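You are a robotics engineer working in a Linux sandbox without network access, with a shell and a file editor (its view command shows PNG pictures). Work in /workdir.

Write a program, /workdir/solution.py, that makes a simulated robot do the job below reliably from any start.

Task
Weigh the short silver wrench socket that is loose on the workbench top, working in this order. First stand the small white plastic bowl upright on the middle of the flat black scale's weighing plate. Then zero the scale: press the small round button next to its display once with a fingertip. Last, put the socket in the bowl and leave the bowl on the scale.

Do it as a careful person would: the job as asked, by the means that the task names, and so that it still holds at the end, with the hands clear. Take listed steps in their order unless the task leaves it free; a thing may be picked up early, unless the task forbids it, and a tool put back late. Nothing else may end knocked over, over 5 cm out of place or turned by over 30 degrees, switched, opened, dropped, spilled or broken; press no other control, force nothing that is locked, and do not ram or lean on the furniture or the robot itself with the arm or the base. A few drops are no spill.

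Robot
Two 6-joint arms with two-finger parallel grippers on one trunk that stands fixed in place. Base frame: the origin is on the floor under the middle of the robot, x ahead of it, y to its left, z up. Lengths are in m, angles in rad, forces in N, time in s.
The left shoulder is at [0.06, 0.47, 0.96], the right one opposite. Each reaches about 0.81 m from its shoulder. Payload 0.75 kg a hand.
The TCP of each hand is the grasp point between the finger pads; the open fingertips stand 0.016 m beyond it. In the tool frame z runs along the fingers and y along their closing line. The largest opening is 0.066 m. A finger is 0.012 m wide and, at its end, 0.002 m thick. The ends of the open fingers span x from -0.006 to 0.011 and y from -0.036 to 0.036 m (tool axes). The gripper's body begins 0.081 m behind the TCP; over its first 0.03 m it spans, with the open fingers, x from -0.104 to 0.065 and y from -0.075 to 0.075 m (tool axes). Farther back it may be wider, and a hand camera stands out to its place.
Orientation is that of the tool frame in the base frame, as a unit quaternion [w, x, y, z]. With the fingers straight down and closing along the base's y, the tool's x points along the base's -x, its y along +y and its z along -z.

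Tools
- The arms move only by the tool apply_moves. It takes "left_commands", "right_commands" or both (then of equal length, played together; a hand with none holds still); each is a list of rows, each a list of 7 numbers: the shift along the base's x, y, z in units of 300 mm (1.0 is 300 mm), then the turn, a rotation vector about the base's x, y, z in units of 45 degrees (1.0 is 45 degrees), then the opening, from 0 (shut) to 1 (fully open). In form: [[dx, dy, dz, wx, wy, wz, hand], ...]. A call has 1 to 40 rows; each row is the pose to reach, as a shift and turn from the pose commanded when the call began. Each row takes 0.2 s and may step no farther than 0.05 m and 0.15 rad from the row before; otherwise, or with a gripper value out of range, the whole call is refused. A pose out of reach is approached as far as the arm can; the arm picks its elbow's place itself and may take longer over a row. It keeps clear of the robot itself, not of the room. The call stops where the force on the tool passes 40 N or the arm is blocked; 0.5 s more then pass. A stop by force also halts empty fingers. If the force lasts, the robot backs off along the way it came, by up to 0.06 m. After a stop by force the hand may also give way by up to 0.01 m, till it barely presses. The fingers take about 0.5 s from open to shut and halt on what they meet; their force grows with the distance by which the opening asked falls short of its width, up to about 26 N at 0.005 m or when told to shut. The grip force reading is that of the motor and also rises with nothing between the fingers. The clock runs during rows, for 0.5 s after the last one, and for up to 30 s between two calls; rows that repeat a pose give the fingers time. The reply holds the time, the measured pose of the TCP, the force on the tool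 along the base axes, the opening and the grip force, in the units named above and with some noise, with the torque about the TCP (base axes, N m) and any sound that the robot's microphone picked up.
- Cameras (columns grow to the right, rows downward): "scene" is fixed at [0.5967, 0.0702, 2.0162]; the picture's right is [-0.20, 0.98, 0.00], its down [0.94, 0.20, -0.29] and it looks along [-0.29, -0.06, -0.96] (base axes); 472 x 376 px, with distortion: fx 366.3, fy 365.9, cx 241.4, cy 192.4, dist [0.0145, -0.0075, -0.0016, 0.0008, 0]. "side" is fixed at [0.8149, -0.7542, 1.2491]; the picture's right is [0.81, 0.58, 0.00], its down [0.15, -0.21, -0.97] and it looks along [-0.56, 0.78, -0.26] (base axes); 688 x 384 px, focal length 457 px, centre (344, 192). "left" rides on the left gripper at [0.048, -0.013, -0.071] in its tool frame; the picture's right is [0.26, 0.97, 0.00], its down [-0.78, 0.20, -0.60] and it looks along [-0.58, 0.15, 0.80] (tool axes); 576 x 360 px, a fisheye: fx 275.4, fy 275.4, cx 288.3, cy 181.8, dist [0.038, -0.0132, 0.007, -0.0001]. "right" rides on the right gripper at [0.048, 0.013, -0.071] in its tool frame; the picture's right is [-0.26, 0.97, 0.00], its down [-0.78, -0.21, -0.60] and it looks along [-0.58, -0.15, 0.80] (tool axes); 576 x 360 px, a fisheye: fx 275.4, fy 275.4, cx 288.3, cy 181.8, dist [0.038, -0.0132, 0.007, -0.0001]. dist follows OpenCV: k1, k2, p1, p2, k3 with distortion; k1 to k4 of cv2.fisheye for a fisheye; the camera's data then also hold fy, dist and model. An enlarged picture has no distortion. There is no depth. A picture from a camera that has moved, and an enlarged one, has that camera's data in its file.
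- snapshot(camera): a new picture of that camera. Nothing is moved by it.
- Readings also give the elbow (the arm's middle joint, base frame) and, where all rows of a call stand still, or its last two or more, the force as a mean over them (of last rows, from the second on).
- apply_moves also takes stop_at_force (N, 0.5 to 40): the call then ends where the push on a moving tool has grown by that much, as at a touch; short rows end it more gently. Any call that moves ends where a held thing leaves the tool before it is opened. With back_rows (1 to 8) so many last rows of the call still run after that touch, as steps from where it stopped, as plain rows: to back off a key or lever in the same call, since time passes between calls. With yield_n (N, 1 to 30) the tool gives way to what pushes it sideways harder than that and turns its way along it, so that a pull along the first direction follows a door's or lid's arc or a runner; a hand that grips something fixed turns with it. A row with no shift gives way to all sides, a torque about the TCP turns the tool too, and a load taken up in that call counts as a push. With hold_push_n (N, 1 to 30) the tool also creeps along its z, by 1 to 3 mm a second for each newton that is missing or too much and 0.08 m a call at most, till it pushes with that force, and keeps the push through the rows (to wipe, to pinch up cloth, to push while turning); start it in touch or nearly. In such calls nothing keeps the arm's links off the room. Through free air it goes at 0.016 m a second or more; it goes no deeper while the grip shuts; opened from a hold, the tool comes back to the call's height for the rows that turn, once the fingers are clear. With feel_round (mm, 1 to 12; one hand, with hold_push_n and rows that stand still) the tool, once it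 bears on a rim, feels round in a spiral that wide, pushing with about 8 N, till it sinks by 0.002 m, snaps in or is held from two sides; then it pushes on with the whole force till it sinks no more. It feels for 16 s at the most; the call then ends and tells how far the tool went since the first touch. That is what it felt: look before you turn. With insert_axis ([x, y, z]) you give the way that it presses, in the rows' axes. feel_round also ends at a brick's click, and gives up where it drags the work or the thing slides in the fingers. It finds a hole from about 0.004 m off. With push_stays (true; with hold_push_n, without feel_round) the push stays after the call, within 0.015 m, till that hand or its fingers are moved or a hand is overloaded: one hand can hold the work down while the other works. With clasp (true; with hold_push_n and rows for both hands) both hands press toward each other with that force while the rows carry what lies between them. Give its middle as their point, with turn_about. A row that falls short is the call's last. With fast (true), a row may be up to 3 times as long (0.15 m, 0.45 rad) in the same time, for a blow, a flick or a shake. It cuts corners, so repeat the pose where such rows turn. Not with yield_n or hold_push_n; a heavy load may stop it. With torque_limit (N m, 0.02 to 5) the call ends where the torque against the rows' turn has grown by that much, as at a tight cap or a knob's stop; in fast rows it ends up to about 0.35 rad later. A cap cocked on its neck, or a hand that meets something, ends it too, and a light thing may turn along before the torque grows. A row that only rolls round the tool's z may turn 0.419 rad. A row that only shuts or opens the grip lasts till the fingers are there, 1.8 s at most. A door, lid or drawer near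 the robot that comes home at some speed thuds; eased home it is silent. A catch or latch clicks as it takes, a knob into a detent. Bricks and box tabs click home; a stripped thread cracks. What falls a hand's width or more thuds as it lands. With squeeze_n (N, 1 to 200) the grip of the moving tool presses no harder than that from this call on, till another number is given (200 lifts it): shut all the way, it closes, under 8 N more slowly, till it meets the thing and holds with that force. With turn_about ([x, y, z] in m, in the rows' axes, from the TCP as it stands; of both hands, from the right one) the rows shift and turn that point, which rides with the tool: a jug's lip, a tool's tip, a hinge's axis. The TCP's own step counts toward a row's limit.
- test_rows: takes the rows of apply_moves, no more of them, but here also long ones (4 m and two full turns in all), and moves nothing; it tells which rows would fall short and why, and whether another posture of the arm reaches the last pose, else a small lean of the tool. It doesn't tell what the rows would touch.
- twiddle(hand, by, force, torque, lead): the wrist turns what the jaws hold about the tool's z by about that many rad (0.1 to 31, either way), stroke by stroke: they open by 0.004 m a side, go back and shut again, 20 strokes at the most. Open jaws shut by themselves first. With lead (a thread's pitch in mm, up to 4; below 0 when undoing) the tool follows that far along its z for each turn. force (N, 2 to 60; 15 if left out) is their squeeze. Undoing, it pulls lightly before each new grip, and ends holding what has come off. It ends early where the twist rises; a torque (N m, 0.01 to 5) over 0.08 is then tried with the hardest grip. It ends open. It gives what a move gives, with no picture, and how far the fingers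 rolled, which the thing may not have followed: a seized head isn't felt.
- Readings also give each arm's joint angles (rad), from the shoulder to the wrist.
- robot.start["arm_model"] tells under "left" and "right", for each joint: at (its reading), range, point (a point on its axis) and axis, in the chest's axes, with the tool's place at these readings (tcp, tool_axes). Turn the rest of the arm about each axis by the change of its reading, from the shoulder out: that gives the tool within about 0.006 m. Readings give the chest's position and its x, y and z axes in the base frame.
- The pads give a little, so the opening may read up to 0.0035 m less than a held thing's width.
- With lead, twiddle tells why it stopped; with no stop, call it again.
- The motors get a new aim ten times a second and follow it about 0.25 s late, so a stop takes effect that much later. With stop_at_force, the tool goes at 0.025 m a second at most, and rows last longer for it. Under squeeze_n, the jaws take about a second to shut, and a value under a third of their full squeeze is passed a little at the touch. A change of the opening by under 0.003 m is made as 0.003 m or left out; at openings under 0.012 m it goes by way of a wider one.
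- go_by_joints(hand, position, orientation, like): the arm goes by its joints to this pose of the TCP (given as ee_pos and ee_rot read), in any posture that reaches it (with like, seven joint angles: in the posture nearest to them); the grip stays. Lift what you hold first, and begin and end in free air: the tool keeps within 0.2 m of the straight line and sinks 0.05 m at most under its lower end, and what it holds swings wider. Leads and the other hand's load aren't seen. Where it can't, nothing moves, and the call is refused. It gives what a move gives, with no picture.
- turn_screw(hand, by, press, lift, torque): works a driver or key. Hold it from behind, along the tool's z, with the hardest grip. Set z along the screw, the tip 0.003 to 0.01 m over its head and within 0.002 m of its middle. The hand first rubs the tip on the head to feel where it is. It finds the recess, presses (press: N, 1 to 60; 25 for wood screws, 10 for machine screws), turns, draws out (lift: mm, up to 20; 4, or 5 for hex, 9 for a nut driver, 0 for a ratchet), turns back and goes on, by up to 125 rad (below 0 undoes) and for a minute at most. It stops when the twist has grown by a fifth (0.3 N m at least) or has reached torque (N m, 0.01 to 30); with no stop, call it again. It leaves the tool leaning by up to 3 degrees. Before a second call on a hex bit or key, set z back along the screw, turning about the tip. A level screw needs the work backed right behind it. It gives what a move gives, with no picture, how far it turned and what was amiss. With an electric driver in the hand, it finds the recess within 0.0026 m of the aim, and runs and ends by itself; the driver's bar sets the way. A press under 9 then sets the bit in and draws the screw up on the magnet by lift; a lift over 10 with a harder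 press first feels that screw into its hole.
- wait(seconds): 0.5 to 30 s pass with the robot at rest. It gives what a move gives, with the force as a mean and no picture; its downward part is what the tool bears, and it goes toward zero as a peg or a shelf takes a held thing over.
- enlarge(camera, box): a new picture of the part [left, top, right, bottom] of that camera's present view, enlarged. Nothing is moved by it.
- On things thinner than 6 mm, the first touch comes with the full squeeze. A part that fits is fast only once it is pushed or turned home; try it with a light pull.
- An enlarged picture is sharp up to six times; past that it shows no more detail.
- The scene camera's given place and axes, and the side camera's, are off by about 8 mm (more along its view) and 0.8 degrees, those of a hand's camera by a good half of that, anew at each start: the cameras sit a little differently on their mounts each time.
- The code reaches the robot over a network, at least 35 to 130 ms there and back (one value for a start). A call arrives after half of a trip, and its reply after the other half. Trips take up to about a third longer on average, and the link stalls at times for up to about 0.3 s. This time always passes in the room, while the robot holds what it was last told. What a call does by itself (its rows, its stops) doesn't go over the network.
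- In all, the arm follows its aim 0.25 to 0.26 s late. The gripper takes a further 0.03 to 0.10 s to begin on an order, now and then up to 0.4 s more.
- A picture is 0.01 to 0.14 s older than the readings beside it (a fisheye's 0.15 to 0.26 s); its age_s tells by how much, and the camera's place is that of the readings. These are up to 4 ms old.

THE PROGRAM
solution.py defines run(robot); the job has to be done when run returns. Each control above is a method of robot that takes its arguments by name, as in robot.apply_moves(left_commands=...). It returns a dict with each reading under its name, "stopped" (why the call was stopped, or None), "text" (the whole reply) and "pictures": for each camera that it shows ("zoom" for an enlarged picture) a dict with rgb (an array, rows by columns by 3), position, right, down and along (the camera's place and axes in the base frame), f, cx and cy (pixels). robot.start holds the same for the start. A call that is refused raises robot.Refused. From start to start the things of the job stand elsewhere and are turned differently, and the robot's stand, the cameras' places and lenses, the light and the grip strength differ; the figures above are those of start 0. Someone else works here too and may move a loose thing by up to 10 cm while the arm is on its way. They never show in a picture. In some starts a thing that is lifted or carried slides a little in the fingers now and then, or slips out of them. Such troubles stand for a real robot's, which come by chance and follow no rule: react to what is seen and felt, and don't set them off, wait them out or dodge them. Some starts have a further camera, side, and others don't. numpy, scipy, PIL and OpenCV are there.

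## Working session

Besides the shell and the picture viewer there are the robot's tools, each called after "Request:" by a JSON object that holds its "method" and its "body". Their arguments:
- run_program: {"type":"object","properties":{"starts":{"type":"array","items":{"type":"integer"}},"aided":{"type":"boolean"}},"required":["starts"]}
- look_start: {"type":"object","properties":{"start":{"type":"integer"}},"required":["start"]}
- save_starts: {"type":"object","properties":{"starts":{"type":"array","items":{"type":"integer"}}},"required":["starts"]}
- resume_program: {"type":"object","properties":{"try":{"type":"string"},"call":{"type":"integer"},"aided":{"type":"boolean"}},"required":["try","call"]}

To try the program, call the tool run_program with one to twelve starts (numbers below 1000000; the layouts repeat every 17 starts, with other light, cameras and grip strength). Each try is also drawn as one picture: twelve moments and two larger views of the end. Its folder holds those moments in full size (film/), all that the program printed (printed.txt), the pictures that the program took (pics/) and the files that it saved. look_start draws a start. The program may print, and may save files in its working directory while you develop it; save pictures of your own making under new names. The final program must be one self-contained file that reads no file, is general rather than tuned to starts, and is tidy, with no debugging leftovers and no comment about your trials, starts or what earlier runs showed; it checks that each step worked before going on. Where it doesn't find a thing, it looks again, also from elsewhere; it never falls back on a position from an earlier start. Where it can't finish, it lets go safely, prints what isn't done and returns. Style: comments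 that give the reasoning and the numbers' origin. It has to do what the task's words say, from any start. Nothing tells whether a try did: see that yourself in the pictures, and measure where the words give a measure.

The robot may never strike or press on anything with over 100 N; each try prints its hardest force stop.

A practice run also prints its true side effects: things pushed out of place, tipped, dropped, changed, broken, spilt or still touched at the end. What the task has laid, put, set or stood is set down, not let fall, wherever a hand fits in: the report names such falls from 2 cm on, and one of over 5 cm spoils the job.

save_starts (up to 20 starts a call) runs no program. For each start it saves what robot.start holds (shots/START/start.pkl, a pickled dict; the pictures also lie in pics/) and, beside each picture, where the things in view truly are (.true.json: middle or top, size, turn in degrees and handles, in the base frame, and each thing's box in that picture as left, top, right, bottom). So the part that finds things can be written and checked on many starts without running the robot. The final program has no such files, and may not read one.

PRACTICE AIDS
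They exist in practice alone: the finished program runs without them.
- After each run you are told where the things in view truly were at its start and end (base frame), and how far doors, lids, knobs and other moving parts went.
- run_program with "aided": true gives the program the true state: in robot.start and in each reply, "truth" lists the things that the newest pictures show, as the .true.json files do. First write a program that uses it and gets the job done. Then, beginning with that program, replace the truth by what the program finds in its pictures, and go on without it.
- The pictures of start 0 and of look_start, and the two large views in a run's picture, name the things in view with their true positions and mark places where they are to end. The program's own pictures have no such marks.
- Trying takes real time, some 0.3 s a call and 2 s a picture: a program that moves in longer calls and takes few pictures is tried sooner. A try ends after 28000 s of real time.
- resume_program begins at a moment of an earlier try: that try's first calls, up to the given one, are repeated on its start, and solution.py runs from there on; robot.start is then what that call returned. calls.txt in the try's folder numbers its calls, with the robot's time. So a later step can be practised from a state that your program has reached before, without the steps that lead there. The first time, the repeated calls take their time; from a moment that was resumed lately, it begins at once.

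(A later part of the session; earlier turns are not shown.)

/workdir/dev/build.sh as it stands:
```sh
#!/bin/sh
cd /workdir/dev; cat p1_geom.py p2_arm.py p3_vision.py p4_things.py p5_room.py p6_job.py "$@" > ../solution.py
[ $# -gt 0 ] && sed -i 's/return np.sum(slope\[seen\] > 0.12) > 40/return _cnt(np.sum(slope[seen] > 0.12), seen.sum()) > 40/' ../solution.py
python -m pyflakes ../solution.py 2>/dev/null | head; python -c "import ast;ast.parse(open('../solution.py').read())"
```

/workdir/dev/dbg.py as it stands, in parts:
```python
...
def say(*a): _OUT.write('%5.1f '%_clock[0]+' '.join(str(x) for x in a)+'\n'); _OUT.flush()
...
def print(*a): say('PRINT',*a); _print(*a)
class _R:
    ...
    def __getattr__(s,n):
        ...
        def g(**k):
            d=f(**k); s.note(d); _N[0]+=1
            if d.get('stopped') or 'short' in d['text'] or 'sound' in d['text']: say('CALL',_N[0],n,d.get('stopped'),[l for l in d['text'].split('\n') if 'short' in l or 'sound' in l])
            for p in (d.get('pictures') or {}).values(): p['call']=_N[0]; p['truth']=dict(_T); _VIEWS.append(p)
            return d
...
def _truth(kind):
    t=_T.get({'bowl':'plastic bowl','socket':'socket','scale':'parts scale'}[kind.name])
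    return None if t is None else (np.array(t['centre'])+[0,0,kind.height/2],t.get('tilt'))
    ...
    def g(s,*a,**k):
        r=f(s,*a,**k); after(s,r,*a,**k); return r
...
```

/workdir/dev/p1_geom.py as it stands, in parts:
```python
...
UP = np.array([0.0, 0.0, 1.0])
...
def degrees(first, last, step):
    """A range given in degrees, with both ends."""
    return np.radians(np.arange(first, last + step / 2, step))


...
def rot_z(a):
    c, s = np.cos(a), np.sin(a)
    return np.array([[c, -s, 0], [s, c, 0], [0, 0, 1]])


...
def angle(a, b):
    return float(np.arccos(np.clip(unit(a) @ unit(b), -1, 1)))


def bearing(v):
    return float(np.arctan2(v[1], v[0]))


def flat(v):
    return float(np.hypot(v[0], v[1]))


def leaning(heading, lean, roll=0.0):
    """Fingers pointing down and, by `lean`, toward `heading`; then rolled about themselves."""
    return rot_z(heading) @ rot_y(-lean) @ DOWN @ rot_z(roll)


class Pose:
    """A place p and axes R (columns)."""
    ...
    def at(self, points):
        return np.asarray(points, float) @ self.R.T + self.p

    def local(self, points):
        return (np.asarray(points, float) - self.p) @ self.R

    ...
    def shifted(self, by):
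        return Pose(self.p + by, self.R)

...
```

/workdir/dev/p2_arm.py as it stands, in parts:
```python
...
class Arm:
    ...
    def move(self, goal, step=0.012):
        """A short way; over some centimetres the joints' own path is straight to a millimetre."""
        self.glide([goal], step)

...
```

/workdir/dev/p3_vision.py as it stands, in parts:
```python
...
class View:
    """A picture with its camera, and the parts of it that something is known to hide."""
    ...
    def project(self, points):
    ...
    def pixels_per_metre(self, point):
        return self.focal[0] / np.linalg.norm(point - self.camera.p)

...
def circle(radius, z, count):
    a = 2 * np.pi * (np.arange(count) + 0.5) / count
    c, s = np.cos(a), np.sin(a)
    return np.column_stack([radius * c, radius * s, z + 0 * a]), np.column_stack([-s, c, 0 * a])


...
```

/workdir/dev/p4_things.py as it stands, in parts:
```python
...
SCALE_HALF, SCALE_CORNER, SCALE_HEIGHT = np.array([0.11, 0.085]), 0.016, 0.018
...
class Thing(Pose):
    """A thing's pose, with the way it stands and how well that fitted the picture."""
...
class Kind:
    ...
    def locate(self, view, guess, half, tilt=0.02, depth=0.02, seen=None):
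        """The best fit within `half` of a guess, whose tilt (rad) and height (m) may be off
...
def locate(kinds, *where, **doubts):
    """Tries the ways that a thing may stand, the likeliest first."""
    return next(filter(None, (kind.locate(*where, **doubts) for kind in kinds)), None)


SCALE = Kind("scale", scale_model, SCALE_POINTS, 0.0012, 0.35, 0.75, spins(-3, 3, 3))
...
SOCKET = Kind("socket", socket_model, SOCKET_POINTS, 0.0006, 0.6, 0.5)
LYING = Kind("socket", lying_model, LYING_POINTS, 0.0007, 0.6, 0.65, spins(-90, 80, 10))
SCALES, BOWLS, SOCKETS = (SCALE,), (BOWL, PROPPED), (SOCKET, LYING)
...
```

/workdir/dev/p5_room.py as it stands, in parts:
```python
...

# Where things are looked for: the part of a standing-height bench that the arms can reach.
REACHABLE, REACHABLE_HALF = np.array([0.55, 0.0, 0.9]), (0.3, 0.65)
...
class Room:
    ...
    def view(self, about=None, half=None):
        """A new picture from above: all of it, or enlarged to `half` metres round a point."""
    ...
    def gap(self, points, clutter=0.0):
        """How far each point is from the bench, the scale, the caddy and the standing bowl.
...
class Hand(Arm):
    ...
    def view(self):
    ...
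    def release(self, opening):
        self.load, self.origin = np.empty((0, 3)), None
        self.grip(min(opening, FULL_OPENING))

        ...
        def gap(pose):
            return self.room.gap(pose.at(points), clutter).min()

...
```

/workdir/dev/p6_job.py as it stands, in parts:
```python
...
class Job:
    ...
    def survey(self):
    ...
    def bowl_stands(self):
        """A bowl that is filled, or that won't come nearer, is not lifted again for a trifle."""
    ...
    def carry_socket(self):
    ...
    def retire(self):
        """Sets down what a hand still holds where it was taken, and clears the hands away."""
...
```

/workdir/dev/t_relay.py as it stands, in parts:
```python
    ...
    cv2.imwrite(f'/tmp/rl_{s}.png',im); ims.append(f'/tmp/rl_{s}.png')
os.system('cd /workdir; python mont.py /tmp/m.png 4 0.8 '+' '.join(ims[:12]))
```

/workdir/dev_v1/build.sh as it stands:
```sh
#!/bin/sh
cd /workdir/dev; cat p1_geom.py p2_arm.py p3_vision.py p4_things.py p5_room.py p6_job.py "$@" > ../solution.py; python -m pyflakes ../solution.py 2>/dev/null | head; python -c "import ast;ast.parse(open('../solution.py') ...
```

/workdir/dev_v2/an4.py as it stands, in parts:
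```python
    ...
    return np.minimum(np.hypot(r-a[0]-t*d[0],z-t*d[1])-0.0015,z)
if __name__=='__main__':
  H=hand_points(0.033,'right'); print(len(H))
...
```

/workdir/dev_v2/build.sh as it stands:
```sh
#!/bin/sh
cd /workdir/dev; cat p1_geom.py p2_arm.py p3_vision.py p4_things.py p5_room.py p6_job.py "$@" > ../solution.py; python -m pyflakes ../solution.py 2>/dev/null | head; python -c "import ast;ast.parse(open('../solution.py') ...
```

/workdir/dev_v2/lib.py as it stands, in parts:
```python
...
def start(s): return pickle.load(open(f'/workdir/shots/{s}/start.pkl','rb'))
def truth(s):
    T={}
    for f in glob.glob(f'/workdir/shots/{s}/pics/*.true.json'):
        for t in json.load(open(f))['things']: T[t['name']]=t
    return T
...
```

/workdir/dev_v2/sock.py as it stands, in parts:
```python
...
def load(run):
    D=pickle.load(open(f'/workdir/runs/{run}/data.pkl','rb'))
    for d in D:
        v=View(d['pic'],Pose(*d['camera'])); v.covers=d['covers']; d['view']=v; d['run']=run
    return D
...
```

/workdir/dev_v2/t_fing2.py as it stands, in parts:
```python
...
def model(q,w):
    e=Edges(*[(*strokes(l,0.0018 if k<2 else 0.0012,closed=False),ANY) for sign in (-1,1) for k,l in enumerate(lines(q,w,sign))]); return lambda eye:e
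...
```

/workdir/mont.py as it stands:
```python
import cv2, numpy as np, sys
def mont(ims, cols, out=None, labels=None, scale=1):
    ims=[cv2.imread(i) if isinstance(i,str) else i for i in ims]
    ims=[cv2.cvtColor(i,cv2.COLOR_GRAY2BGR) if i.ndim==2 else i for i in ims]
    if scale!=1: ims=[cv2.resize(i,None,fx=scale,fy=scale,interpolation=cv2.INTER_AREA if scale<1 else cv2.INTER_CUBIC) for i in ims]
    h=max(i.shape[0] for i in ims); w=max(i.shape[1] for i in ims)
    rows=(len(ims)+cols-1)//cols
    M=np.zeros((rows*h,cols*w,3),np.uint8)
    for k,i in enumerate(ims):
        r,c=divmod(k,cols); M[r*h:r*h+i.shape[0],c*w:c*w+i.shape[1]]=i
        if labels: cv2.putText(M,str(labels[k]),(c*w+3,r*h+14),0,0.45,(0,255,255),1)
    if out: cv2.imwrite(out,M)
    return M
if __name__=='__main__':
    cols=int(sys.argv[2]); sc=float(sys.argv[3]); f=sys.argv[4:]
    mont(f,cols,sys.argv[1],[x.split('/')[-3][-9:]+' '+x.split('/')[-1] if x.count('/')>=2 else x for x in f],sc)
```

```bash
cd /workdir; ls runs | wc -l; ls runs | tr '\n' ' ' | cut -c1-3000; echo; grep -H "TRUE socket" runs/*/log.txt | awk '{for(i=1;i<=NF;i++) if($i=="tilt" && $(i+1)>30) print}' | cut -c1-170; df -h /workdir | tail -1
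```

```text
81
002_start0 003_start0 004_start0 004_start2 005_start0 006_start1 006_start6 007_start0 007_start5 008_start0 009_start1 009_start2 009_start3 009_start4 009_start5 009_start7 010_start5 011_start0 011_start1 012_start13 012_start16 012_start3 012_start4 012_start5 013_start10 013_start11 013_start12 013_start14 013_start15 013_start17 013_start8 013_start9 014_start18 014_start19 014_start20 014_start21 014_start22 014_start24 015_start18 015_start20 015_start22 015_start23 015_start25 015_start26 016_start27 016_start28 016_start29 016_start30 016_start31 016_start32 016_start33 016_start34 016_start35 016_start36 016_start37 016_start38 017_start39 017_start40 017_start41 017_start42 017_start43 017_start44 017_start45 017_start46 017_start47 017_start48 017_start49 017_start50 018_start41 019_start51 019_start52 019_start53 019_start54 019_start55 019_start56 019_start57 019_start58 019_start59 019_start60 019_start61 019_start62 

runs/014_start19/log.txt:108.4     TRUE socket [ 509. -180.  913.] by [ -24.   -7. -104.] tilt 90 yaw 106.0
runs/014_start19/log.txt:136.1     TRUE socket [ 506. -179.  939.] by [-2.  0. 26.] tilt 90 yaw 103.0
runs/014_start19/log.txt:141.9     TRUE socket [ 486.  -81. 1022.] by [-20.  98.  83.] tilt 89 yaw 44.0
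runs/014_start19/log.txt:147.7     TRUE socket [519. -53. 974.] by [ 33.  27. -48.] tilt 88 yaw 42.0
runs/014_start19/log.txt:149.7     TRUE socket [523. -49. 957.] by [  4.   4. -17.] tilt 88 yaw 42.0
runs/014_start19/log.txt:150.9     TRUE socket [476. -79. 935.] by [-47. -30. -22.] tilt 90 yaw 35.0
runs/014_start20/log.txt:309.6     TRUE socket [ 595. -277.  919.] by [  12. -144. -117.] tilt 90 yaw 71.0
runs/014_start20/log.txt:311.1     TRUE socket [ 588. -296.  919.] by [ -7. -19.   0.] tilt 90 yaw 71.0
runs/014_start20/log.txt:335.0     TRUE socket [ 588. -297.  944.] by [-1. -2. 25.] tilt 90 yaw 69.0
runs/014_start20/log.txt:340.6     TRUE socket [ 567.  -65. 1038.] by [-22. 232.  93.] tilt 73 yaw 136.0
runs/014_start20/log.txt:346.3     TRUE socket [601. -49. 985.] by [ 34.  16. -53.] tilt 70 yaw 138.0
runs/014_start20/log.txt:348.2     TRUE socket [605. -47. 957.] by [  4.   2. -28.] tilt 71 yaw 137.0
runs/014_start20/log.txt:350.2     TRUE socket [607. -43. 935.] by [  2.   4. -22.] tilt 90 yaw 123.0
runs/014_start24/log.txt:114.0     TRUE socket [ 617. -277.  919.] by [ 17.  39. -29.] tilt 90 yaw -133.0
runs/014_start24/log.txt:139.4     TRUE socket [ 616. -276.  944.] by [ 0. -1. 25.] tilt 90 yaw -133.0
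runs/014_start24/log.txt:144.2     TRUE socket [ 516. -125. 1041.] by [-100.  151.   96.] tilt 90 yaw -145.0
runs/014_start24/log.txt:150.3     TRUE socket [ 545. -116.  972.] by [ 29.   8. -68.] tilt 87 yaw -147.0
runs/014_start24/log.txt:152.4     TRUE socket [ 552. -111.  955.] by [  7.   5. -17.] tilt 87 yaw -147.0
runs/014_start24/log.txt:154.0     TRUE socket [ 564. -101.  935.] by [ 12.  10. -20.] tilt 90 yaw -126.0
runs/015_start23/log.txt:116.3     TRUE socket [ 469.  100. 1037.] by [ -1. 228.  85.] tilt 34 yaw 78.0
runs/015_start23/log.txt:123.0     TRUE socket [498.  82. 953.] by [ 29. -19. -85.] tilt 35 yaw 77.0
runs/015_start23/log.txt:125.2     TRUE socket [500.  80. 941.] by [  2.  -2. -12.] tilt 34 yaw 78.0
runs/017_start40/log.txt:135.5     TRUE socket [ 470.  103. 1040.] by [  0. 229.  95.] tilt 33 yaw 79.0
runs/017_start40/log.txt:142.4     TRUE socket [494.  86. 956.] by [ 24. -17. -82.] tilt 36 yaw 78.0
runs/017_start40/log.txt:144.6     TRUE socket [497.  84. 941.] by [  3.  -2. -15.] tilt 36 yaw 77.0
runs/019_start57/log.txt:121.7     TRUE socket [ 459.   92. 1027.] by [-18. 124.  80.] tilt 36 yaw 43.0
runs/019_start57/log.txt:128.1     TRUE socket [494.  86. 959.] by [ 35.  -7. -69.] tilt 36 yaw 43.0
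runs/019_start57/log.txt:130.3     TRUE socket [495.  86. 941.] by [  1.   0. -18.] tilt 37 yaw 43.0
runs/019_start61/log.txt:123.1     TRUE socket [402. -80. 916.] by [-40.  -8. -37.] tilt 104 yaw 0.0
/dev/vda        252G  5.3G   76G   7% /
```

```bash
cd /workdir/dev; grep -h "count" ../runs/019_*/log.txt | awk '{print $3}' | sort -n | uniq -c | tr '\n' ';'; echo; grep -n "CALL\|PRINT\|move#" ../runs/019_start58/log.txt | cut -c1-190
```

```text
     13 0;      1 377;      1 417;      1 419;      1 436;      1 442;      1 446;      1 449;      2 461;      1 466;      1 544;
3:  1.5   move#1 l to [ 259.9  470.1 1160. ] lean 0 bend 1.48 err [-1.1 -0.1  4. ] F [ 7.7  1.9 10.4] w 0.0659
4:  5.7   move#3 r to [ 259.9 -469.9 1160. ] lean 0 bend 1.48 err [-0.5 -2.6  6.2] F [ 9.7  0.7 11.2] w 0.0659
14: 13.3   move#11 r to [ 455.8   24.7 1033.4] lean 34 bend 0.61 err [-0.5 -0.8 -1.3] F [-17.8 -21.3  -6.9] w 0.0659
20: 16.4   move#15 r to [ 465.4   44.7 1000.1] lean 34 bend 0.55 err [ 0.4 -0.4 -1.3] F [-21.8 -21.8  -6.1] w 0.0549
23: 20.3   move#18 r to [475.1  64.7 966.8] lean 34 bend 0.33 err [-0.2 -0.6 -1.5] F [-23.8 -27.3  -6.2] w 0.0549
28: 22.9 CALL 20 apply_moves stopped in row 4 (right hand): the force on the tool passed its limit at 40 N (the readings are from after the stop); the commanded pose is now the measured one 
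30: 24.7   move#21 r to [468.2  56.9 996.8] lean 34 bend 0.33 err [ 1.4  1.8 13.1] F [13.6 15.6 -1.7] w 0.0017
32: 26.3 CALL 22 apply_moves stopped in row 5 (right hand): the force on the tool passed its limit at 40 N (the readings are from after the stop); the commanded pose is now the measured one 
33: 26.3 PRINT Trouble: the right arm was stopped in row 5 (right hand): the force on the tool passed its limit at 40 N (the readings are from after the stop).
35: 27.8   move#23 r to [ 462.8   52.6 1025.5] lean 35 bend 0.32 err [ 0.9  0.3 17. ] F [ 6.9  6.5 -5.3] w 0.0017
37: 29.5   move#24 r to [470.9  58.4 986.1] lean 33 bend 0.33 err [0.7 1.1 3. ] F [4.5 4.5 6.8] w 0.0017
39: 32.1   move#25 r to [475.4  63.5 966.1] lean 33 bend 0.33 err [ 0.5  1.1 -0.4] F [-19.7 -21.1  -3.7] w 0.0017
41: 36.3   move#27 r to [ 458.    44.3 1035.7] lean 33 bend 0.32 err [-1.2 -0.9  1.2] F [17.5 21.   3.4] w 0.0139
42: 42.0   move#28 r to [ 255.7 -457.2 1156.7] lean 3 bend 1.48 err [ 0.8 -1.1 -3. ] F [11.8  1.8  9.5] w 0.0659
49: 49.1   move#33 r to [ 455.2   22.1 1033.4] lean 34 bend 0.59 err [-0.7  0.7 -1. ] F [-20.1 -21.5 -10.3] w 0.0659
55: 52.6   move#37 r to [ 464.8   42.1 1000.1] lean 34 bend 0.50 err [-0.4 -0.3 -0.4] F [-20.4 -23.9  -6.7] w 0.0549
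58: 56.1   move#40 r to [474.5  62.1 966.8] lean 34 bend 0.34 err [ 0.  -1.  -1.2] F [-24.2 -27.7  -7.9] w 0.0549
62: 59.4   move#42 r to [467.6  54.3 996.8] lean 34 bend 0.34 err [-1.2  1.2 -0.4] F [13.5 16.5 -1.5] w 0.0017
65: 61.9 CALL 45 apply_moves stopped in row 3 (right hand): the force on the tool passed its limit at 40 N (the readings are from after the stop); the commanded pose is now the measured one 
67: 63.1 CALL 46 apply_moves stopped in row 4 (right hand): the force on the tool passed its limit at 40 N (the readings are from after the stop); the commanded pose is now the measured one 
69: 64.6 CALL 47 apply_moves stopped in row 5 (right hand): the force on the tool passed its limit at 40 N (the readings are from after the stop); the commanded pose is now the measured one 
70: 64.6 PRINT Trouble: the right arm was stopped in row 5 (right hand): the force on the tool passed its limit at 40 N (the readings are from after the stop).
72: 66.2   move#48 r to [ 470.3   21.5 1045.7] lean 35 bend 0.47 err [-0.3  1.6  7.2] F [  0.5   1.5 -10.4] w 0.0017
74: 67.9   move#49 r to [470.   57.1 985.9] lean 33 bend 0.32 err [-0.1  1.4  1.8] F [-22.8 -26.6  -9.2] w 0.0017
76: 70.1   move#50 r to [474.4  62.2 965.9] lean 33 bend 0.32 err [0.1 0.3 0.3] F [-22.5 -27.8  -7.7] w 0.0017
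79: 74.6   move#52 r to [ 456.6   42.  1036.2] lean 33 bend 0.31 err [-0.9  0.3  5.6] F [18.6 21.8  4.1] w 0.0139
80: 80.3   move#53 r to [ 256. -458. 1157.] lean 3 bend 1.48 err [ 0.4 -0.3 -3.7] F [11.2  0.4  9.8] w 0.0659
87: 87.5   move#58 r to [ 445.2   30.1 1023.7] lean 43 bend 0.91 err [-0.6 -0.9 -0.6] F [-14.5 -18.4  -4.3] w 0.0659
93: 90.8   move#62 r to [460.1  52.7 994.3] lean 43 bend 0.83 err [-0.8 -0.5 -0.8] F [-17.1 -18.9  -4. ] w 0.0549
96: 94.3   move#65 r to [475.   75.4 964.8] lean 43 bend 0.71 err [ 1.  -0.4  0.6] F [-7.8 -9.2  1.3] w 0.0549
101: 97.6   move#67 r to [475.   75.4 994.8] lean 43 bend 0.61 err [ 1.6 -2.3 -2.3] F [ 3.9  3.6 -9. ] w 0.0023
104:101.6   move#70 r to [ 478.   -76.2 1016.3] lean 40 bend 1.22 err [-0.4 -0.3 -2.2] F [17.6 15.5  2.8] w 0.0023
110:104.6   move#75 r to [478.9 -75.5 998.7] lean 40 bend 1.26 err [-0.9 -0.6 -0.3] F [3.5 1.  7.7] w 0.0023
112:106.5   move#76 r to [478.9 -75.5 983.7] lean 40 bend 1.29 err [-0.4  0.3  0.8] F [2.8 2.3 7.5] w 0.0023
114:110.7   move#78 r to [ 478.9  -75.5 1038.7] lean 40 bend 1.16 err [-1.6  0.2 -1.5] F [ 1.1 -0.5 -9.9] w 0.0454
115:116.6   move#79 r to [ 253.7 -457.9 1158.5] lean 3 bend 1.48 err [ 0.7  0.  -0.2] F [11.5  1.6 10.3] w 0.0659
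122:121.2   move#82 r to [ 431.4 -154.4  993.7] lean 5 bend 1.02 err [-0.8 -0.8  0.9] F [-15.5 -13.1  -4.2] w 0.0000
129:124.4   move#87 r to [ 431.4 -154.4  958.7] lean 5 bend 1.15 err [ 0.2 -0.   0.6] F [19.3 14.3  2. ] w 0.0000
134:129.3   move#91 r to [ 431.4 -154.4  921.7] lean 5 bend 1.24 err [ 1.  -0.3  9.8] F [ 7.4  2.5 23. ] w 0.0000
135:131.6   move#92 r to [ 431.4 -154.4  963.7] lean 5 bend 1.15 err [-0.7 -0.1  0.2] F [-0.3 -2.1 -9.8] w 0.0000
139:134.8   move#95 r to [ 431.4 -154.4 1003.4] lean 5 bend 1.04 err [-1.1 -0.2  0. ] F [ 0.7 -1.3 -9.5] w 0.0000
140:139.0   move#96 r to [ 255.8 -456.1 1156.4] lean 2 bend 1.48 err [0.4 1.  0. ] F [11.2  2.   8.5] w 0.0659
152:144.9   move#103 r to [ 585.3 -409.6 1003.6] lean 15 bend 0.93 err [-0.4 -0.6  0.3] F [-16.9  -1.5  -3.2] w 0.0659
158:148.2   move#107 r to [ 590.5 -409.1  959.3] lean 15 bend 1.00 err [-0.3  1.1  0. ] F [4.1 0.6 7.7] w 0.0659
161:152.1   move#110 r to [ 595.6 -408.5  924.9] lean 15 bend 1.05 err [-0.1  1.7  0.6] F [3.2 1.3 6.9] w 0.0500
165:155.7   move#112 r to [ 595.6 -408.5  954.9] lean 15 bend 0.98 err [-0.6  1.3 -1.2] F [ -1.6  -0.9 -10.3] w 0.0255
169:161.6   move#115 r to [ 512.8 -111.8 1038.2] lean 14 bend 0.29 err [-1.3 -0.  -2. ] F [-25.1 -20.3 -13.8] w 0.0255
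177:168.1   move#121 r to [539.  -92.3 965.8] lean 14 bend 0.24 err [ 2.  -0.   1.3] F [6.7 6.1 6.4] w 0.0255
179:170.4   move#122 r to [544.  -88.6 947.8] lean 14 bend 0.24 err [ 1.  -1.   0.8] F [-20.8 -14.8  -1.9] w 0.0255
181:175.5   move#124 r to [ 513.7 -111.  1037.8] lean 14 bend 0.24 err [ 1.5 -1.3  4. ] F [18.1 13.   3.4] w 0.0314
182:181.2   move#125 r to [ 255.8 -457.7 1157. ] lean 3 bend 1.48 err [ 0.6  0.2 -0.2] F [10.8  1.4  8.1] w 0.0659
191:181.2 PRINT Done: the socket is in the bowl, on the scale that was zeroed with that bowl.
```

```bash
cd /workdir/dev; cat t_reach.py; echo ------; cat t_reach2.py; for d in ../runs/01[679]_start*; do s=${d##*start}; echo -n "$s L$((s%17)) "; grep -B4 -m1 "grip 0.0 " $d/log.txt | grep "move#" | tail -1 | sed 's/.*move#[0-9]* \(.\) to.*\(lean [0-9]* bend [0-9.]*\).*/\1 \2/' | tr '\n' ' '; grep -B2 -m1 "grip 0.045" $d/log.txt | grep "move#" | tail -1 | sed 's/.*move#[0-9]* \(.\) to.*\(lean [0-9]* bend [0-9.]*\).*/-> \2/' | tr '\n' ' '; echo -n " stops $(grep -c 'passed its limit' $d/log.txt) "; grep -m1 "off centre True" $d/log.txt | sed 's/.*True//'; done
```

```text
exec(open('/workdir/dev/lib.py').read())
class Rb: pass
rng=np.random.default_rng(int(sys.argv[1]) if len(sys.argv)>1 else 0)
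for s in (0,1,3,4,5,7,11,12,13,16):
    rb=Rb(); rb.start=start(s); T=truth(s); job=Job(rb); room=job.room
    sc=np.array(T['parts scale']['centre']); b0=np.array(T['plastic bowl']['centre']); s0=np.array(T['socket']['centre'])
    room.bench=0.9; room.view=lambda *a: room.whole; room.scale=Thing([sc[0],sc[1],0.918],np.eye(3),SCALE); room.map_caddy()
    bad=[];bads=[];n=0
    while n<25:
        a=rng.uniform(0,6.28); p=b0+rng.uniform(0.05,0.1)*rot_z(a)[:,0]; p[2]=0.976
        room.bowl=None
        if room.gap(Pose(p).at(circle(FOOT+0.005,-0.07,24)[0])).min()<0.004 or room.gap(Pose(p).at(circle(RIM,0,24)[0])).min()<0.005 or p[0]<sc[0]-0.09: continue
        n+=1
        for h in job.hands:
            # true hand error only: the scene camera's error does not change what is reachable
            h.shift=rng.normal(0,0.006,3)-[0,0,0.006]; h.skew=rot(rng.normal(0,0.035,3)+np.radians([0,-1.5,0]))
        room.bowl=Thing(p,np.eye(3),BOWL)
        if not any(True for h in job.hands for w in job.pinches(h,room.bowl)): bad.append((p[:2]*1e3).round().astype(int).tolist())
    room.bowl=Thing(room.scale.at(PLATE)+BOWL_HEIGHT*UP,np.eye(3),BOWL); n=0; C=[]
    while n<8:
        a=rng.uniform(0,6.28); p=s0+rng.uniform(0.05,0.1)*rot_z(a)[:,0]; p[2]=0.93
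        if room.gap(Pose(p).at(circle(0.03,-0.015,24)[0])).min()<0.01: continue
        n+=1
        for h in job.hands: h.shift=rng.normal(0,0.006,3)-[0,0,0.006]; h.skew=rot(rng.normal(0,0.035,3)+np.radians([0,-1.5,0]))
        w=cheapest(w for h in job.hands for w in job.ways(h,Thing(p,np.eye(3),SOCKET)))
        C.append(round(w[0]*1e3) if w else (p[:2]*1e3).round().tolist())
    print(s,sc[:2]*1e3,b0[:2]*1e3,'bowl bad',bad,'socket',C,flush=True)
------
exec(open('/workdir/dev/lib.py').read())
class Rb: pass
rng=np.random.default_rng(1)
for s in (16,3,13):
    rb=Rb(); rb.start=start(s); T=truth(s); job=Job(rb); room=job.room
    sc=np.array(T['parts scale']['centre']); s0=np.array(T['socket']['centre'])
    room.bench=0.9; room.view=lambda *a: room.whole; room.scale=Thing([sc[0],sc[1],0.918],np.eye(3),SCALE); room.map_caddy()
    room.bowl=Thing(room.scale.at(PLATE)+BOWL_HEIGHT*UP,np.eye(3),BOWL)
    for K in (SOCKET,LYING):
        C=[]
        for n in range(25):
            h=job.hands[1]; h.shift=rng.normal(0,0.008,3)-[0,0,0.006]; h.skew=rot(rng.normal(0,0.04,3)+np.radians([0,-1.5,0]))
            so=Thing([s0[0]-0.02,s0[1]+0.08,0.904+K.height],rot_z(rng.uniform(0,6.28)),K)
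            _,_,ov=cheapest(job.ways(h,so)); _,take=cheapest(job.grasps(h,so,ov)); load=take.local(so.at(K.points))
            d=cheapest(job.drops(h,load))
            C.append(round((d[1].at(load)[:,2].min()-0.922)*1e3) if d else 99)
        print(s,K is LYING,sorted(C),flush=True)
27 L10 l lean 16 bend 1.42  stops 0  [-0.3 -0.4]
28 L11 l lean 34 bend 1.30  stops 0  [-5.2  8. ]
29 L12 l lean 43 bend 1.21  stops 0  [-1.3  1.5]
30 L13 l lean 16 bend 1.20  stops 0  [-4.1  3.4]
31 L14 l lean 16 bend 1.61  stops 0  [-0.8 -0.1]
32 L15 l lean 16 bend 1.30  stops 0  [-0.4 -0.7]
33 L16 l lean 34 bend 1.68  stops 0  [-2.9  3.5]
34 L0 r lean 16 bend 0.60  stops 0  [-0.8 -1.1]
35 L1 l lean 19 bend 1.56  stops 0  [0.9 0.2]
36 L2 l lean 16 bend 1.37  stops 0  [-2.   1.9]
37 L3 l lean 43 bend 1.60  stops 0  [-5.8  1.7]
38 L4 l lean 16 bend 1.40  stops 0  [ 3.1 -1.1]
39 L5 l lean 43 bend 1.67  stops 0  [ 0.2 -0.9]
40 L6 l lean 16 bend 1.52  stops 0  [-0.2  0.4]
41 L7 r lean 34 bend 0.41  stops 4  [0.9 0.8]
42 L8 l lean 34 bend 1.66  stops 0  [ 0.7 -1.4]
43 L9 l lean 16 bend 1.56  stops 0  [ 0.6 -0.2]
44 L10 l lean 16 bend 1.55  stops 0  [ 0.5 -3.3]
45 L11 l lean 34 bend 1.28  stops 0  [-2.3  0.8]
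46 L12 l lean 43 bend 1.28  stops 0  [-1.2  2.3]
47 L13 l lean 19 bend 1.23  stops 0  [-0.8  6.2]
48 L14 l lean 16 bend 1.32  stops 0  [-1.9 -1.8]
49 L15 l lean 16 bend 1.38  stops 0  [ 1.7 -0.8]
50 L16 l lean 43 bend 1.57  stops 0  [ 0.1 -0.9]
51 L0 r lean 16 bend 0.67 -> lean 16 bend 1.18  stops 0  [0.4 0.3]
52 L1 l lean 25 bend 1.57 -> lean 25 bend 0.33  stops 0  [ 0.3 -0.2]
53 L2 l lean 25 bend 1.51 -> lean 24 bend 0.47  stops 0  [-0.2 -1.9]
54 L3 l lean 43 bend 1.33 -> lean 38 bend 0.29  stops 0  [1.7 1.2]
55 L4 l lean 16 bend 1.47 -> lean 15 bend 0.63  stops 0  [ 0.1 -4. ]
56 L5 r lean 43 bend 0.56 -> lean 40 bend 1.11  stops 0  [ 0.7 -2. ]
57 L6 l lean 16 bend 1.52 -> lean 16 bend 0.78  stops 0  [-0.   1.7]
58 L7 r lean 34 bend 0.33 -> lean 40 bend 1.29  stops 7  [-0.7  1.6]
59 L8 l lean 34 bend 1.65 -> lean 34 bend 0.30  stops 0  [ 2.1 -1.4]
60 L9 l lean 16 bend 1.55 -> lean 16 bend 0.73  stops 0  [-0.3 -2.7]
61 L10 l lean 16 bend 1.54 -> lean 16 bend 0.73  stops 0  [-0.8 -2.4]
62 L11 l lean 34 bend 1.43 -> lean 31 bend 0.23  stops 0  [-1.9 -1.5]
```

```bash
cd /workdir/dev; cat > t_ly.py <<'EOF'
exec(open('/workdir/dev/lib.py').read())
import os
def cases(pattern,kindname='socket'):
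    for f in sorted(glob.glob(f'/workdir/runs/{pattern}/views.pkl')):
        V,L=pickle.load(open(f,'rb')); by={p['call']:p for p in V}; done=set()
        for l in L:
            if l['kind']!=kindname or l['call'] in done or l['call'] not in by: continue
            done.add(l['call']); p=by[l['call']]; t=p['truth'].get('socket')
            if t is None: continue
            v=View(p,Pose(*l['camera'])); v.covers=list(l['covers'])
            yield f.split('/')[-2],l,v,t
if __name__=='__main__':
    ims=[]
    for pat in sys.argv[1:]:
        for run,l,v,t in cases(pat):
            c=np.array(t['centre']); g=Pose(*l['guess'])
            if not 60<t['tilt']<120 or c[2]>0.925 or flat(g.p-c)>l['half']*1.42+0.015: continue
            LYING.match=0
            r=LYING.locate(v,g,l['half'],*l['a'],**l['k'])
            print(run,l['call'],v.model,t['tilt'],t['yaw'],r and ('%.2f'%r.score,(r.at([0,0,-0.013])-c)*1e3,'%.0f'%np.degrees(bearing(r.R[:,0])),'tilt %.0f'%np.degrees(angle(r.R[:,2],UP))))
            if r:
                k=220/(0.07*v.pixels_per_metre(r.p)); uv=v.project(r.p)
                M=np.array([[k,0,110-k*uv[0]],[0,k,110-k*uv[1]]]); im=cv2.warpAffine(v.rgb[:,:,::-1].astype(np.uint8),M,(220,220),flags=cv2.INTER_CUBIC)
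                for p in v.project(r.at(LYING.model(r.local(v.camera.p)).points)): cv2.circle(im,tuple(np.rint((M@[*p,1])*8).astype(int).tolist()),8,(0,255,0),-1,cv2.LINE_AA,3)
                cv2.putText(im,'%s#%d %.2f'%(run[-2:],l['call'],r.score),(2,12),0,0.45,(0,255,255),1); ims.append(im)
    while len(ims)%7: ims.append(np.zeros_like(ims[0]))
    cv2.imwrite('/tmp/m.png',np.vstack([np.hstack(ims[i:i+7]) for i in range(0,len(ims),7)]))
EOF
python t_ly.py '014_start19' '014_start20' '014_start24' '019_start61'
```

```text
014_start19 95 None 90 106.0 ('0.89', array([20.2,  7.1, -1.3]), '19', 'tilt 0')
014_start19 101 fisheye 90 106.0 ('0.84', array([ 20.7,  -1.5, -14.7]), '13', 'tilt 1')
014_start19 102 None 90 106.0 ('0.78', array([20.1,  6.5, -3.9]), '18', 'tilt 0')
014_start19 105 fisheye 90 106.0 ('0.84', array([ 21.1,   2. , -11.8]), '14', 'tilt 2')
014_start20 227 None 90 71.0 ('0.97', array([ -6.5, -17.3,  26.2]), '-20', 'tilt 0')
014_start20 234 fisheye 90 71.0 ('0.97', array([-11.2, -27. ,   6. ]), '-21', 'tilt 2')
014_start20 235 None 90 71.0 None
014_start20 238 fisheye 90 71.0 ('0.92', array([-11.5, -24.7,   3.2]), '-21', 'tilt 3')
014_start24 105 None 90 -133.0 ('0.42', array([ 27.5, -15.3,  -1.6]), '-49', 'tilt 0')
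014_start24 107 None 90 -133.0 ('0.87', array([18.3,  0.2,  8.8]), '-40', 'tilt 0')
014_start24 113 fisheye 90 -133.0 ('1.00', array([16.8, -6.7, -6.1]), '-42', 'tilt 1')
014_start24 114 None 90 -133.0 ('0.76', array([ 17.2,  -9.2, -23.6]), '-130', 'tilt 0')
014_start24 117 fisheye 90 -133.0 ('0.97', array([ 19.1,  -7.2, -11.6]), '-43', 'tilt 3')
019_start61 102 None 104 0.0 ('0.66', array([13.6,  8.9,  3.8]), '24', 'tilt 0')
019_start61 105 None 104 0.0 ('0.61', array([-12. ,   6.6,   7.5]), '20', 'tilt 0')
019_start61 114 None 104 0.0 ('0.61', array([-17.3,   1.2, -15. ]), '10', 'tilt 0')
019_start61 133 None 104 0.0 ('0.63', array([-12.3,   6.4,   6.5]), '20', 'tilt 0')
019_start61 142 None 104 0.0 ('0.63', array([ -7.9,  24.4, -11.7]), '-90', 'tilt 0')
019_start61 151 None 104 0.0 ('0.61', array([-17.8,   1.1, -16.7]), '10', 'tilt 0')
019_start61 160 None 104 0.0 ('0.58', array([-18.4,   0.6, -19.2]), '10', 'tilt 0')
019_start61 169 None 104 0.0 ('0.63', array([-11.2,   7. ,  10.4]), '20', 'tilt 0')
```

View /tmp/m.png

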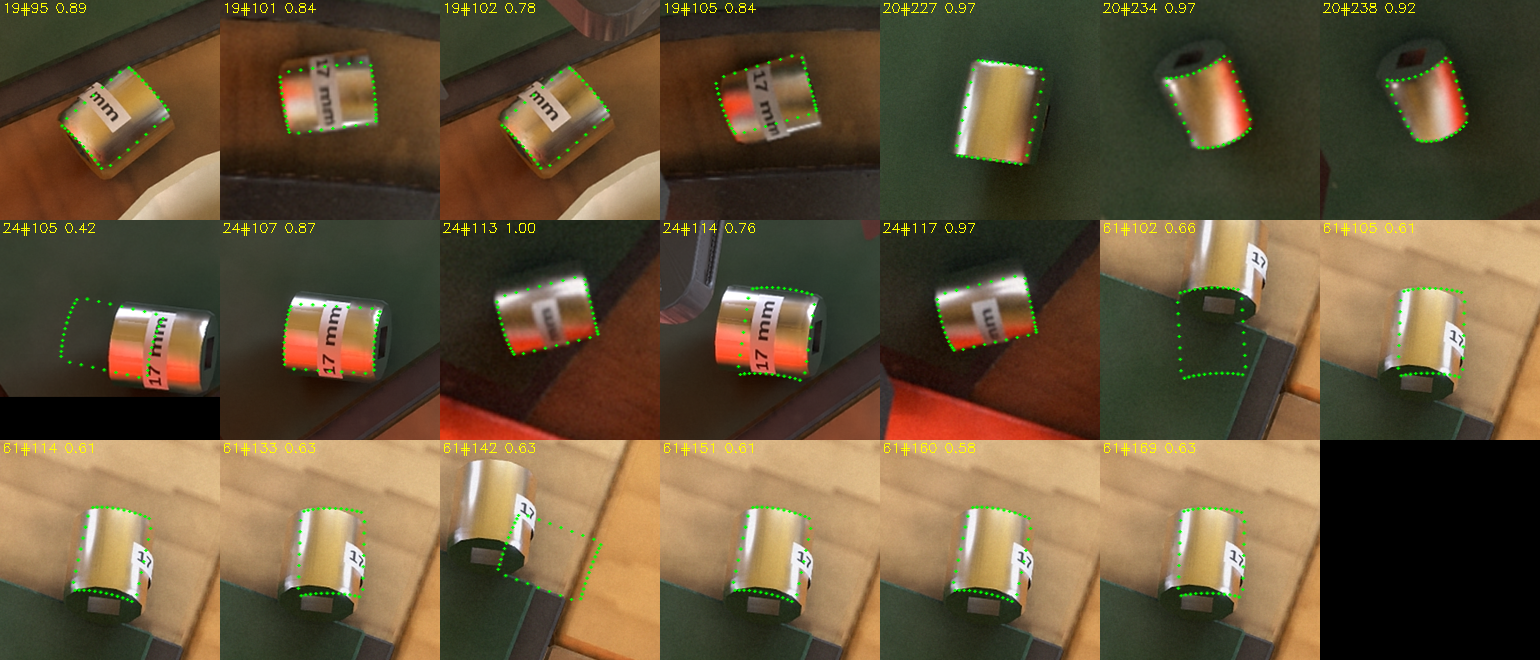

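```bash
cd /workdir/dev; cp -r /workdir/dev /workdir/dev_v4; python - <<'EOF'
exec(open('/workdir/dev/lib.py').read())
for k,t in truth(10).items(): print(k,{a:b for a,b in t.items() if a not in('name','box')})
EOF
cat > collect.py <<'EOF'

# ---- DEV: lay the socket on its side at many places, to gather pictures
import zlib
def _run(robot):
    rng=np.random.default_rng(zlib.crc32(robot.start['pictures']['scene']['rgb'].tobytes()))
    job=Job(robot); room=job.room; job.survey(); job.bowl_stands()
    off=room.scale.p-_truth(SCALE)[0]
    def true_socket():
        t=_T['socket']; ly=60<t['tilt']<120; K=LYING if ly else SOCKET
        return Thing(np.r_[(np.array(t['centre'])+off)[:2],room.bench+K.height],np.eye(3),K)
    def find(kinds,guess):
        r=room.find(kinds,guess); t=true_socket()
        ok=r is not None and r.kind is t.kind and flat(r.p-t.p)<0.015
        say('FIND',ok,'lying' if t.kind is LYING else 'standing',_T['socket']['tilt'],r and (r.p-t.p)*1e3)
        if not ok:
            v=room.view(t.p,0.06); m=LYING.match; LYING.match=0; r=t.kind.locate(v,t,0.008); LYING.match=m
            r=Thing(t.p,r.R if r else t.R,t.kind)
        return r
    job.find=find
    sight=job.sight
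    def sight2(hand,kinds,known,half,wary=False):
        try: return sight(hand,kinds,known,half)
        except Trouble as e: say('SIGHT FAILED',e); return known,None
    job.sight=sight2
    def relay(socket,cost,other):
        hand=next(h for h in job.hands if h is not other)
        for _ in range(2000):
            p=room.scale.p+[rng.uniform(-0.06,0.14),rng.uniform(-0.45,-0.13),socket.kind.height-SCALE_HEIGHT]
            if flat(p-hand.shoulder)<0.62 and room.gap(np.array([p-[0,0,-0.08]])).min()>0.06 and all(
                np.any(np.abs((p-off-t['centre'])[:2]@rot_z(np.radians(t.get('yaw') or 0))[:2,:2])>np.array(t['size'][:2])/2+0.04)
                for n,t in _T.items() if n!='socket' and 'centre' in t and 'size' in t and 0.9<t['centre'][2]<1.1 and t['size'][2]>0.008):
                return Thing(p,rot_z(rng.uniform(-0.7,0.7))@socket.R,socket.kind)
    job.relay=relay
    def set_down(hand,held,place,opening):
        pose=hand.pose
        if held.R[2,2]!=0 and _T['socket']['tilt']<60 or _T['socket']['tilt']>120:
            h=bearing(pose.p-hand.shoulder); pose=Pose(pose.p+0.02*UP,leaning(h+rng.uniform(-0.9,0.9),np.radians(68)))
            hand.move(pose,0.03)
        else: hand.move(pose.shifted(-0.015*UP))
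        hand.release(0.06)
    job.set_down=set_down
    for n in range(6):
        try: job.carry_socket()
        except (Trouble,robot.Refused) as e: print('Trouble',e); job.retire()
    find(SOCKETS,job.socket)
EOF
./build.sh dbg.py collect.py
```

```text
plastic bowl {'centre': [0.427, 0.261, 0.938], 'size': [0.132, 0.126, 0.076], 'yaw': -90.0, 'tilt': 0, 'foot_top_z': [0.9, 0.976]}
parts scale pan {'top': [0.488, 0.09, 0.918], 'size': [0.146, 0.14], 'yaw': -90.0}
parts scale tare button {'centre': [0.384, 0.035, 0.919], 'handles': [[0.384, 0.035, 0.921]], 'moves': 'slides', 'axis': [0.0, 0.0, -1.0], 'now': -0.0, 'shut_open': [0.0, 0.002]}
socket {'centre': [0.558, -0.171, 0.92], 'size': [0.026, 0.026, 0.028], 'yaw': -149.0, 'tilt': 0, 'foot_top_z': [0.906, 0.934]}
combination pliers {'centre': [0.475, -0.443, 0.908], 'size': [0.18, 0.038, 0.01], 'yaw': -8.0, 'tilt': 0, 'foot_top_z': [0.903, 0.913]}
pliers jaw {'centre': [0.473, -0.423, 0.908], 'moves': 'turns', 'axis': [0.0, 0.0, 1.0], 'pivot': [0.523, -0.443, 0.908], 'now': 0.0, 'shut_open': [0.0, 28.0]}
parts scale {'centre': [0.47, 0.09, 0.909], 'size': [0.17, 0.22, 0.018], 'yaw': -90.0, 'tilt': 0, 'foot_top_z': [0.9, 0.918]}
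green mat {'centre': [0.515, -0.21, 0.904], 'size': [0.3, 0.2, 0.003], 'yaw': -90.0, 'tilt': 0, 'foot_top_z': [0.903, 0.906]}
sandpaper sheet {'centre': [0.612, -0.627, 0.903], 'corners': [[0.743, -0.713, 0.903], [0.603, -0.471, 0.903], [0.482, -0.541, 0.903], [0.622, -0.783, 0.903]], 'top_z': 0.904, 'own_corners': [[0.482, -0.541, 0.903], [0.622, -0.783, 0.903], [0.743, -0.713, 0.903], [0.603, -0.471, 0.903]], 'lies_open': 1.0}
wooden lath {'centre': [0.63, -0.61, 0.913], 'size': [0.3, 0.03, 0.02], 'yaw': -78.0, 'tilt': 0, 'foot_top_z': [0.903, 0.923]}
woodworking vise jaw {'centre': [0.275, -0.17, 0.835], 'moves': 'slides', 'axis': [1.0, 0.0, 0.0], 'now': 0.0, 'shut_open': [-0.12, 0.044]}
```

Request:
{"method": "run_program", "body": {"starts": [61,55], "aided": true}}

```text
start 61: the program ran to its end; ended at 199 s after 158 calls; force stops 0; side effects: none; picture: runs/020_start61/film.png
truly, at the start (base frame, m): plastic bowl middle [0.427, 0.261, 0.938], turned -90.0 degrees; parts scale pan top [0.488, 0.09, 0.918], turned -90.0 degrees; parts scale tare button middle [0.384, 0.035, 0.919], slid to -0.0 (shut 0.0, open 0.002); socket middle [0.558, -0.171, 0.92], turned -149.0 degrees; combination pliers middle [0.475, -0.443, 0.908], turned -8.0 degrees; pliers jaw middle [0.473, -0.423, 0.908], turned to 0.0 degrees (shut 0.0, open 28.0); parts scale middle [0.47, 0.09, 0.909], turned -90.0 degrees; green mat middle [0.515, -0.21, 0.904], turned -90.0 degrees; sandpaper sheet middle [0.612, -0.627, 0.903], its own corners [[0.482, -0.541, 0.903], [0.622, -0.783, 0.903], [0.743, -0.713, 0.903], [0.603, -0.471, 0.903]], 100% lying open; wooden lath middle [0.63, -0.61, 0.913], turned -78.0 degrees; woodworking vise jaw middle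 [0.275, -0.17, 0.835], slid to 0.0 (shut -0.12, open 0.044)
truly, at the end (base frame, m): plastic bowl middle [0.427, 0.261, 0.938], turned -90.0 degrees; parts scale pan top [0.488, 0.09, 0.918], turned -90.0 degrees; parts scale tare button middle [0.384, 0.035, 0.919], slid to -0.0 (shut 0.0, open 0.002); socket middle [0.391, -0.014, 0.913], turned -52.0 degrees; pliers jaw middle [0.473, -0.423, 0.908], turned to 0.0 degrees (shut 0.0, open 28.0); combination pliers middle [0.475, -0.443, 0.908], turned -8.0 degrees; woodworking vise jaw middle [0.275, -0.17, 0.835], slid to 0.0 (shut -0.12, open 0.044); green mat middle [0.515, -0.21, 0.904], turned -90.0 degrees
truly, parts that move: parts scale tare button slides from 0 (shut) to 2 (open) mm: -0 at the start, -0 to -0 on the way, -0 at the end; pliers jaw turns from 0 (shut) to 28 (open) degrees: 0 at the start, 0 to 0 on the way, 0 at the end; woodworking vise jaw slides from -120 (shut) to 44 (open) mm: 0 at the start, 0 to 0 on the way, 0 at the end; woodworking vise handle turns from 0 (shut) to 360 (open) degrees: 0 at the start, 0 to 0 on the way, 0 at the end

start 55: the program ran to its end; ended at 217 s after 160 calls; force stops 1, the hardest at 40 N; side effects: socket was let fall 3 cm into its place; picture: runs/020_start55/film.png
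truly, at the start (base frame, m): plastic bowl middle [0.461, 0.274, 0.938], turned -172.0 degrees; parts scale pan top [0.488, 0.09, 0.918], turned -90.0 degrees; parts scale tare button middle [0.384, 0.035, 0.919], slid to -0.0 (shut 0.0, open 0.002); socket middle [0.568, -0.161, 0.92], turned 19.0 degrees; combination pliers middle [0.475, -0.443, 0.908], turned -8.0 degrees; pliers jaw middle [0.473, -0.423, 0.908], turned to 0.0 degrees (shut 0.0, open 28.0); parts scale middle [0.47, 0.09, 0.909], turned -90.0 degrees; green mat middle [0.515, -0.21, 0.904], turned -90.0 degrees; sandpaper sheet middle [0.612, -0.627, 0.903], its own corners [[0.482, -0.541, 0.903], [0.622, -0.783, 0.903], [0.743, -0.713, 0.903], [0.603, -0.471, 0.903]], 100% lying open; wooden lath middle [0.63, -0.61, 0.913], turned -78.0 degrees; woodworking vise jaw middle [0.275, -0.17, 0.835], slid to 0.0 (shut -0.12, open 0.044)
truly, at the end (base frame, m): plastic bowl middle [0.461, 0.274, 0.938], turned -172.0 degrees; parts scale pan top [0.488, 0.09, 0.918], turned -90.0 degrees; parts scale tare button middle [0.384, 0.035, 0.919], slid to -0.0 (shut 0.0, open 0.002); socket middle [0.441, 0.28, 0.917], turned 61.0 degrees; pliers jaw middle [0.473, -0.423, 0.908], turned to 0.0 degrees (shut 0.0, open 28.0); combination pliers middle [0.475, -0.443, 0.908], turned -8.0 degrees; woodworking vise jaw middle [0.275, -0.17, 0.835], slid to 0.0 (shut -0.12, open 0.044); green mat middle [0.515, -0.21, 0.904], turned -90.0 degrees
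truly, parts that move: parts scale tare button slides from 0 (shut) to 2 (open) mm: -0 at the start, -0 to -0 on the way, -0 at the end; pliers jaw turns from 0 (shut) to 28 (open) degrees: 0 at the start, 0 to 0 on the way, 0 at the end; woodworking vise jaw slides from -120 (shut) to 44 (open) mm: 0 at the start, 0 to 0 on the way, 0 at the end; woodworking vise handle turns from 0 (shut) to 360 (open) degrees: 0 at the start, 0 to 0 on the way, 0 at the end; right top bench drawer slides from 0 (shut) to 451 (open) mm: 0 at the start, 0 to 0 on the way, 0 at the end
Trouble the right arm was stopped in row 1 (right hand): the force on the tool passed its limit at 40 N (the readings are from after the stop)
```

```bash
cd /workdir/dev; for s in 61 55; do grep -h "FIND\|SIGHT\|PRINT\|relay\|CALL\|grip 0.0 " ../runs/020_start$s/log.txt | cut -c1-130; done; python t_ly.py '020_*' >/dev/null
```

```text
  6.1 FIND True standing 0 [ 0.8 -1.   0. ]
 20.9   grip 0.0 0.0253
 41.9 FIND True lying 90 [ 0.1 -2.6  0. ]
 55.1   grip 0.0 0.0253
 70.8 FIND True lying 90 [-0.  -2.1  0. ]
 83.7   grip 0.0 0.0253
 99.7 FIND True lying 90 [ 0.7 -2.8  0. ]
113.4   grip 0.0 0.0253
131.0 FIND True lying 90 [ 1.1 -0.9  0. ]
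144.7   grip 0.0 0.025
163.7 FIND False lying 90 [264.9  73.3   2.4]
179.3   grip 0.0 0.0274
198.1 FIND True lying 90 [ 1.6 -1.   0. ]
  6.5 FIND True standing 0 [ 0.1 -0.5  0. ]
 15.1 SIGHT FAILED the socket is not where it was
 18.5 SIGHT FAILED the socket is not where it was
 23.8 CALL 25 apply_moves stopped in row 1 (right hand): the force on the tool passed its limit at 40 N (the readings are from aft
 23.8 PRINT Trouble the right arm was stopped in row 1 (right hand): the force on the tool passed its limit at 40 N (the readings 
 31.9 FIND True standing 0 [-0.4  0.4  0. ]
 46.3   grip 0.0 0.0257
 68.3 FIND True lying 90 [ 0.3 -1.5  0. ]
 82.7   grip 0.0 0.0254
100.9 FIND True lying 90 [-0.8 -0.4  0. ]
115.4   grip 0.0 0.0267
134.9 FIND False lying 90 [-257.5  216.9    0. ]
153.3   grip 0.0 0.027
172.9 FIND True lying 90 [-0.3  0.6  0. ]
184.9 SIGHT FAILED the socket is not where it was
190.2   grip 0.0 0.0251
215.3 FIND False lying 90 [-138.6 -411.4    0. ]
```

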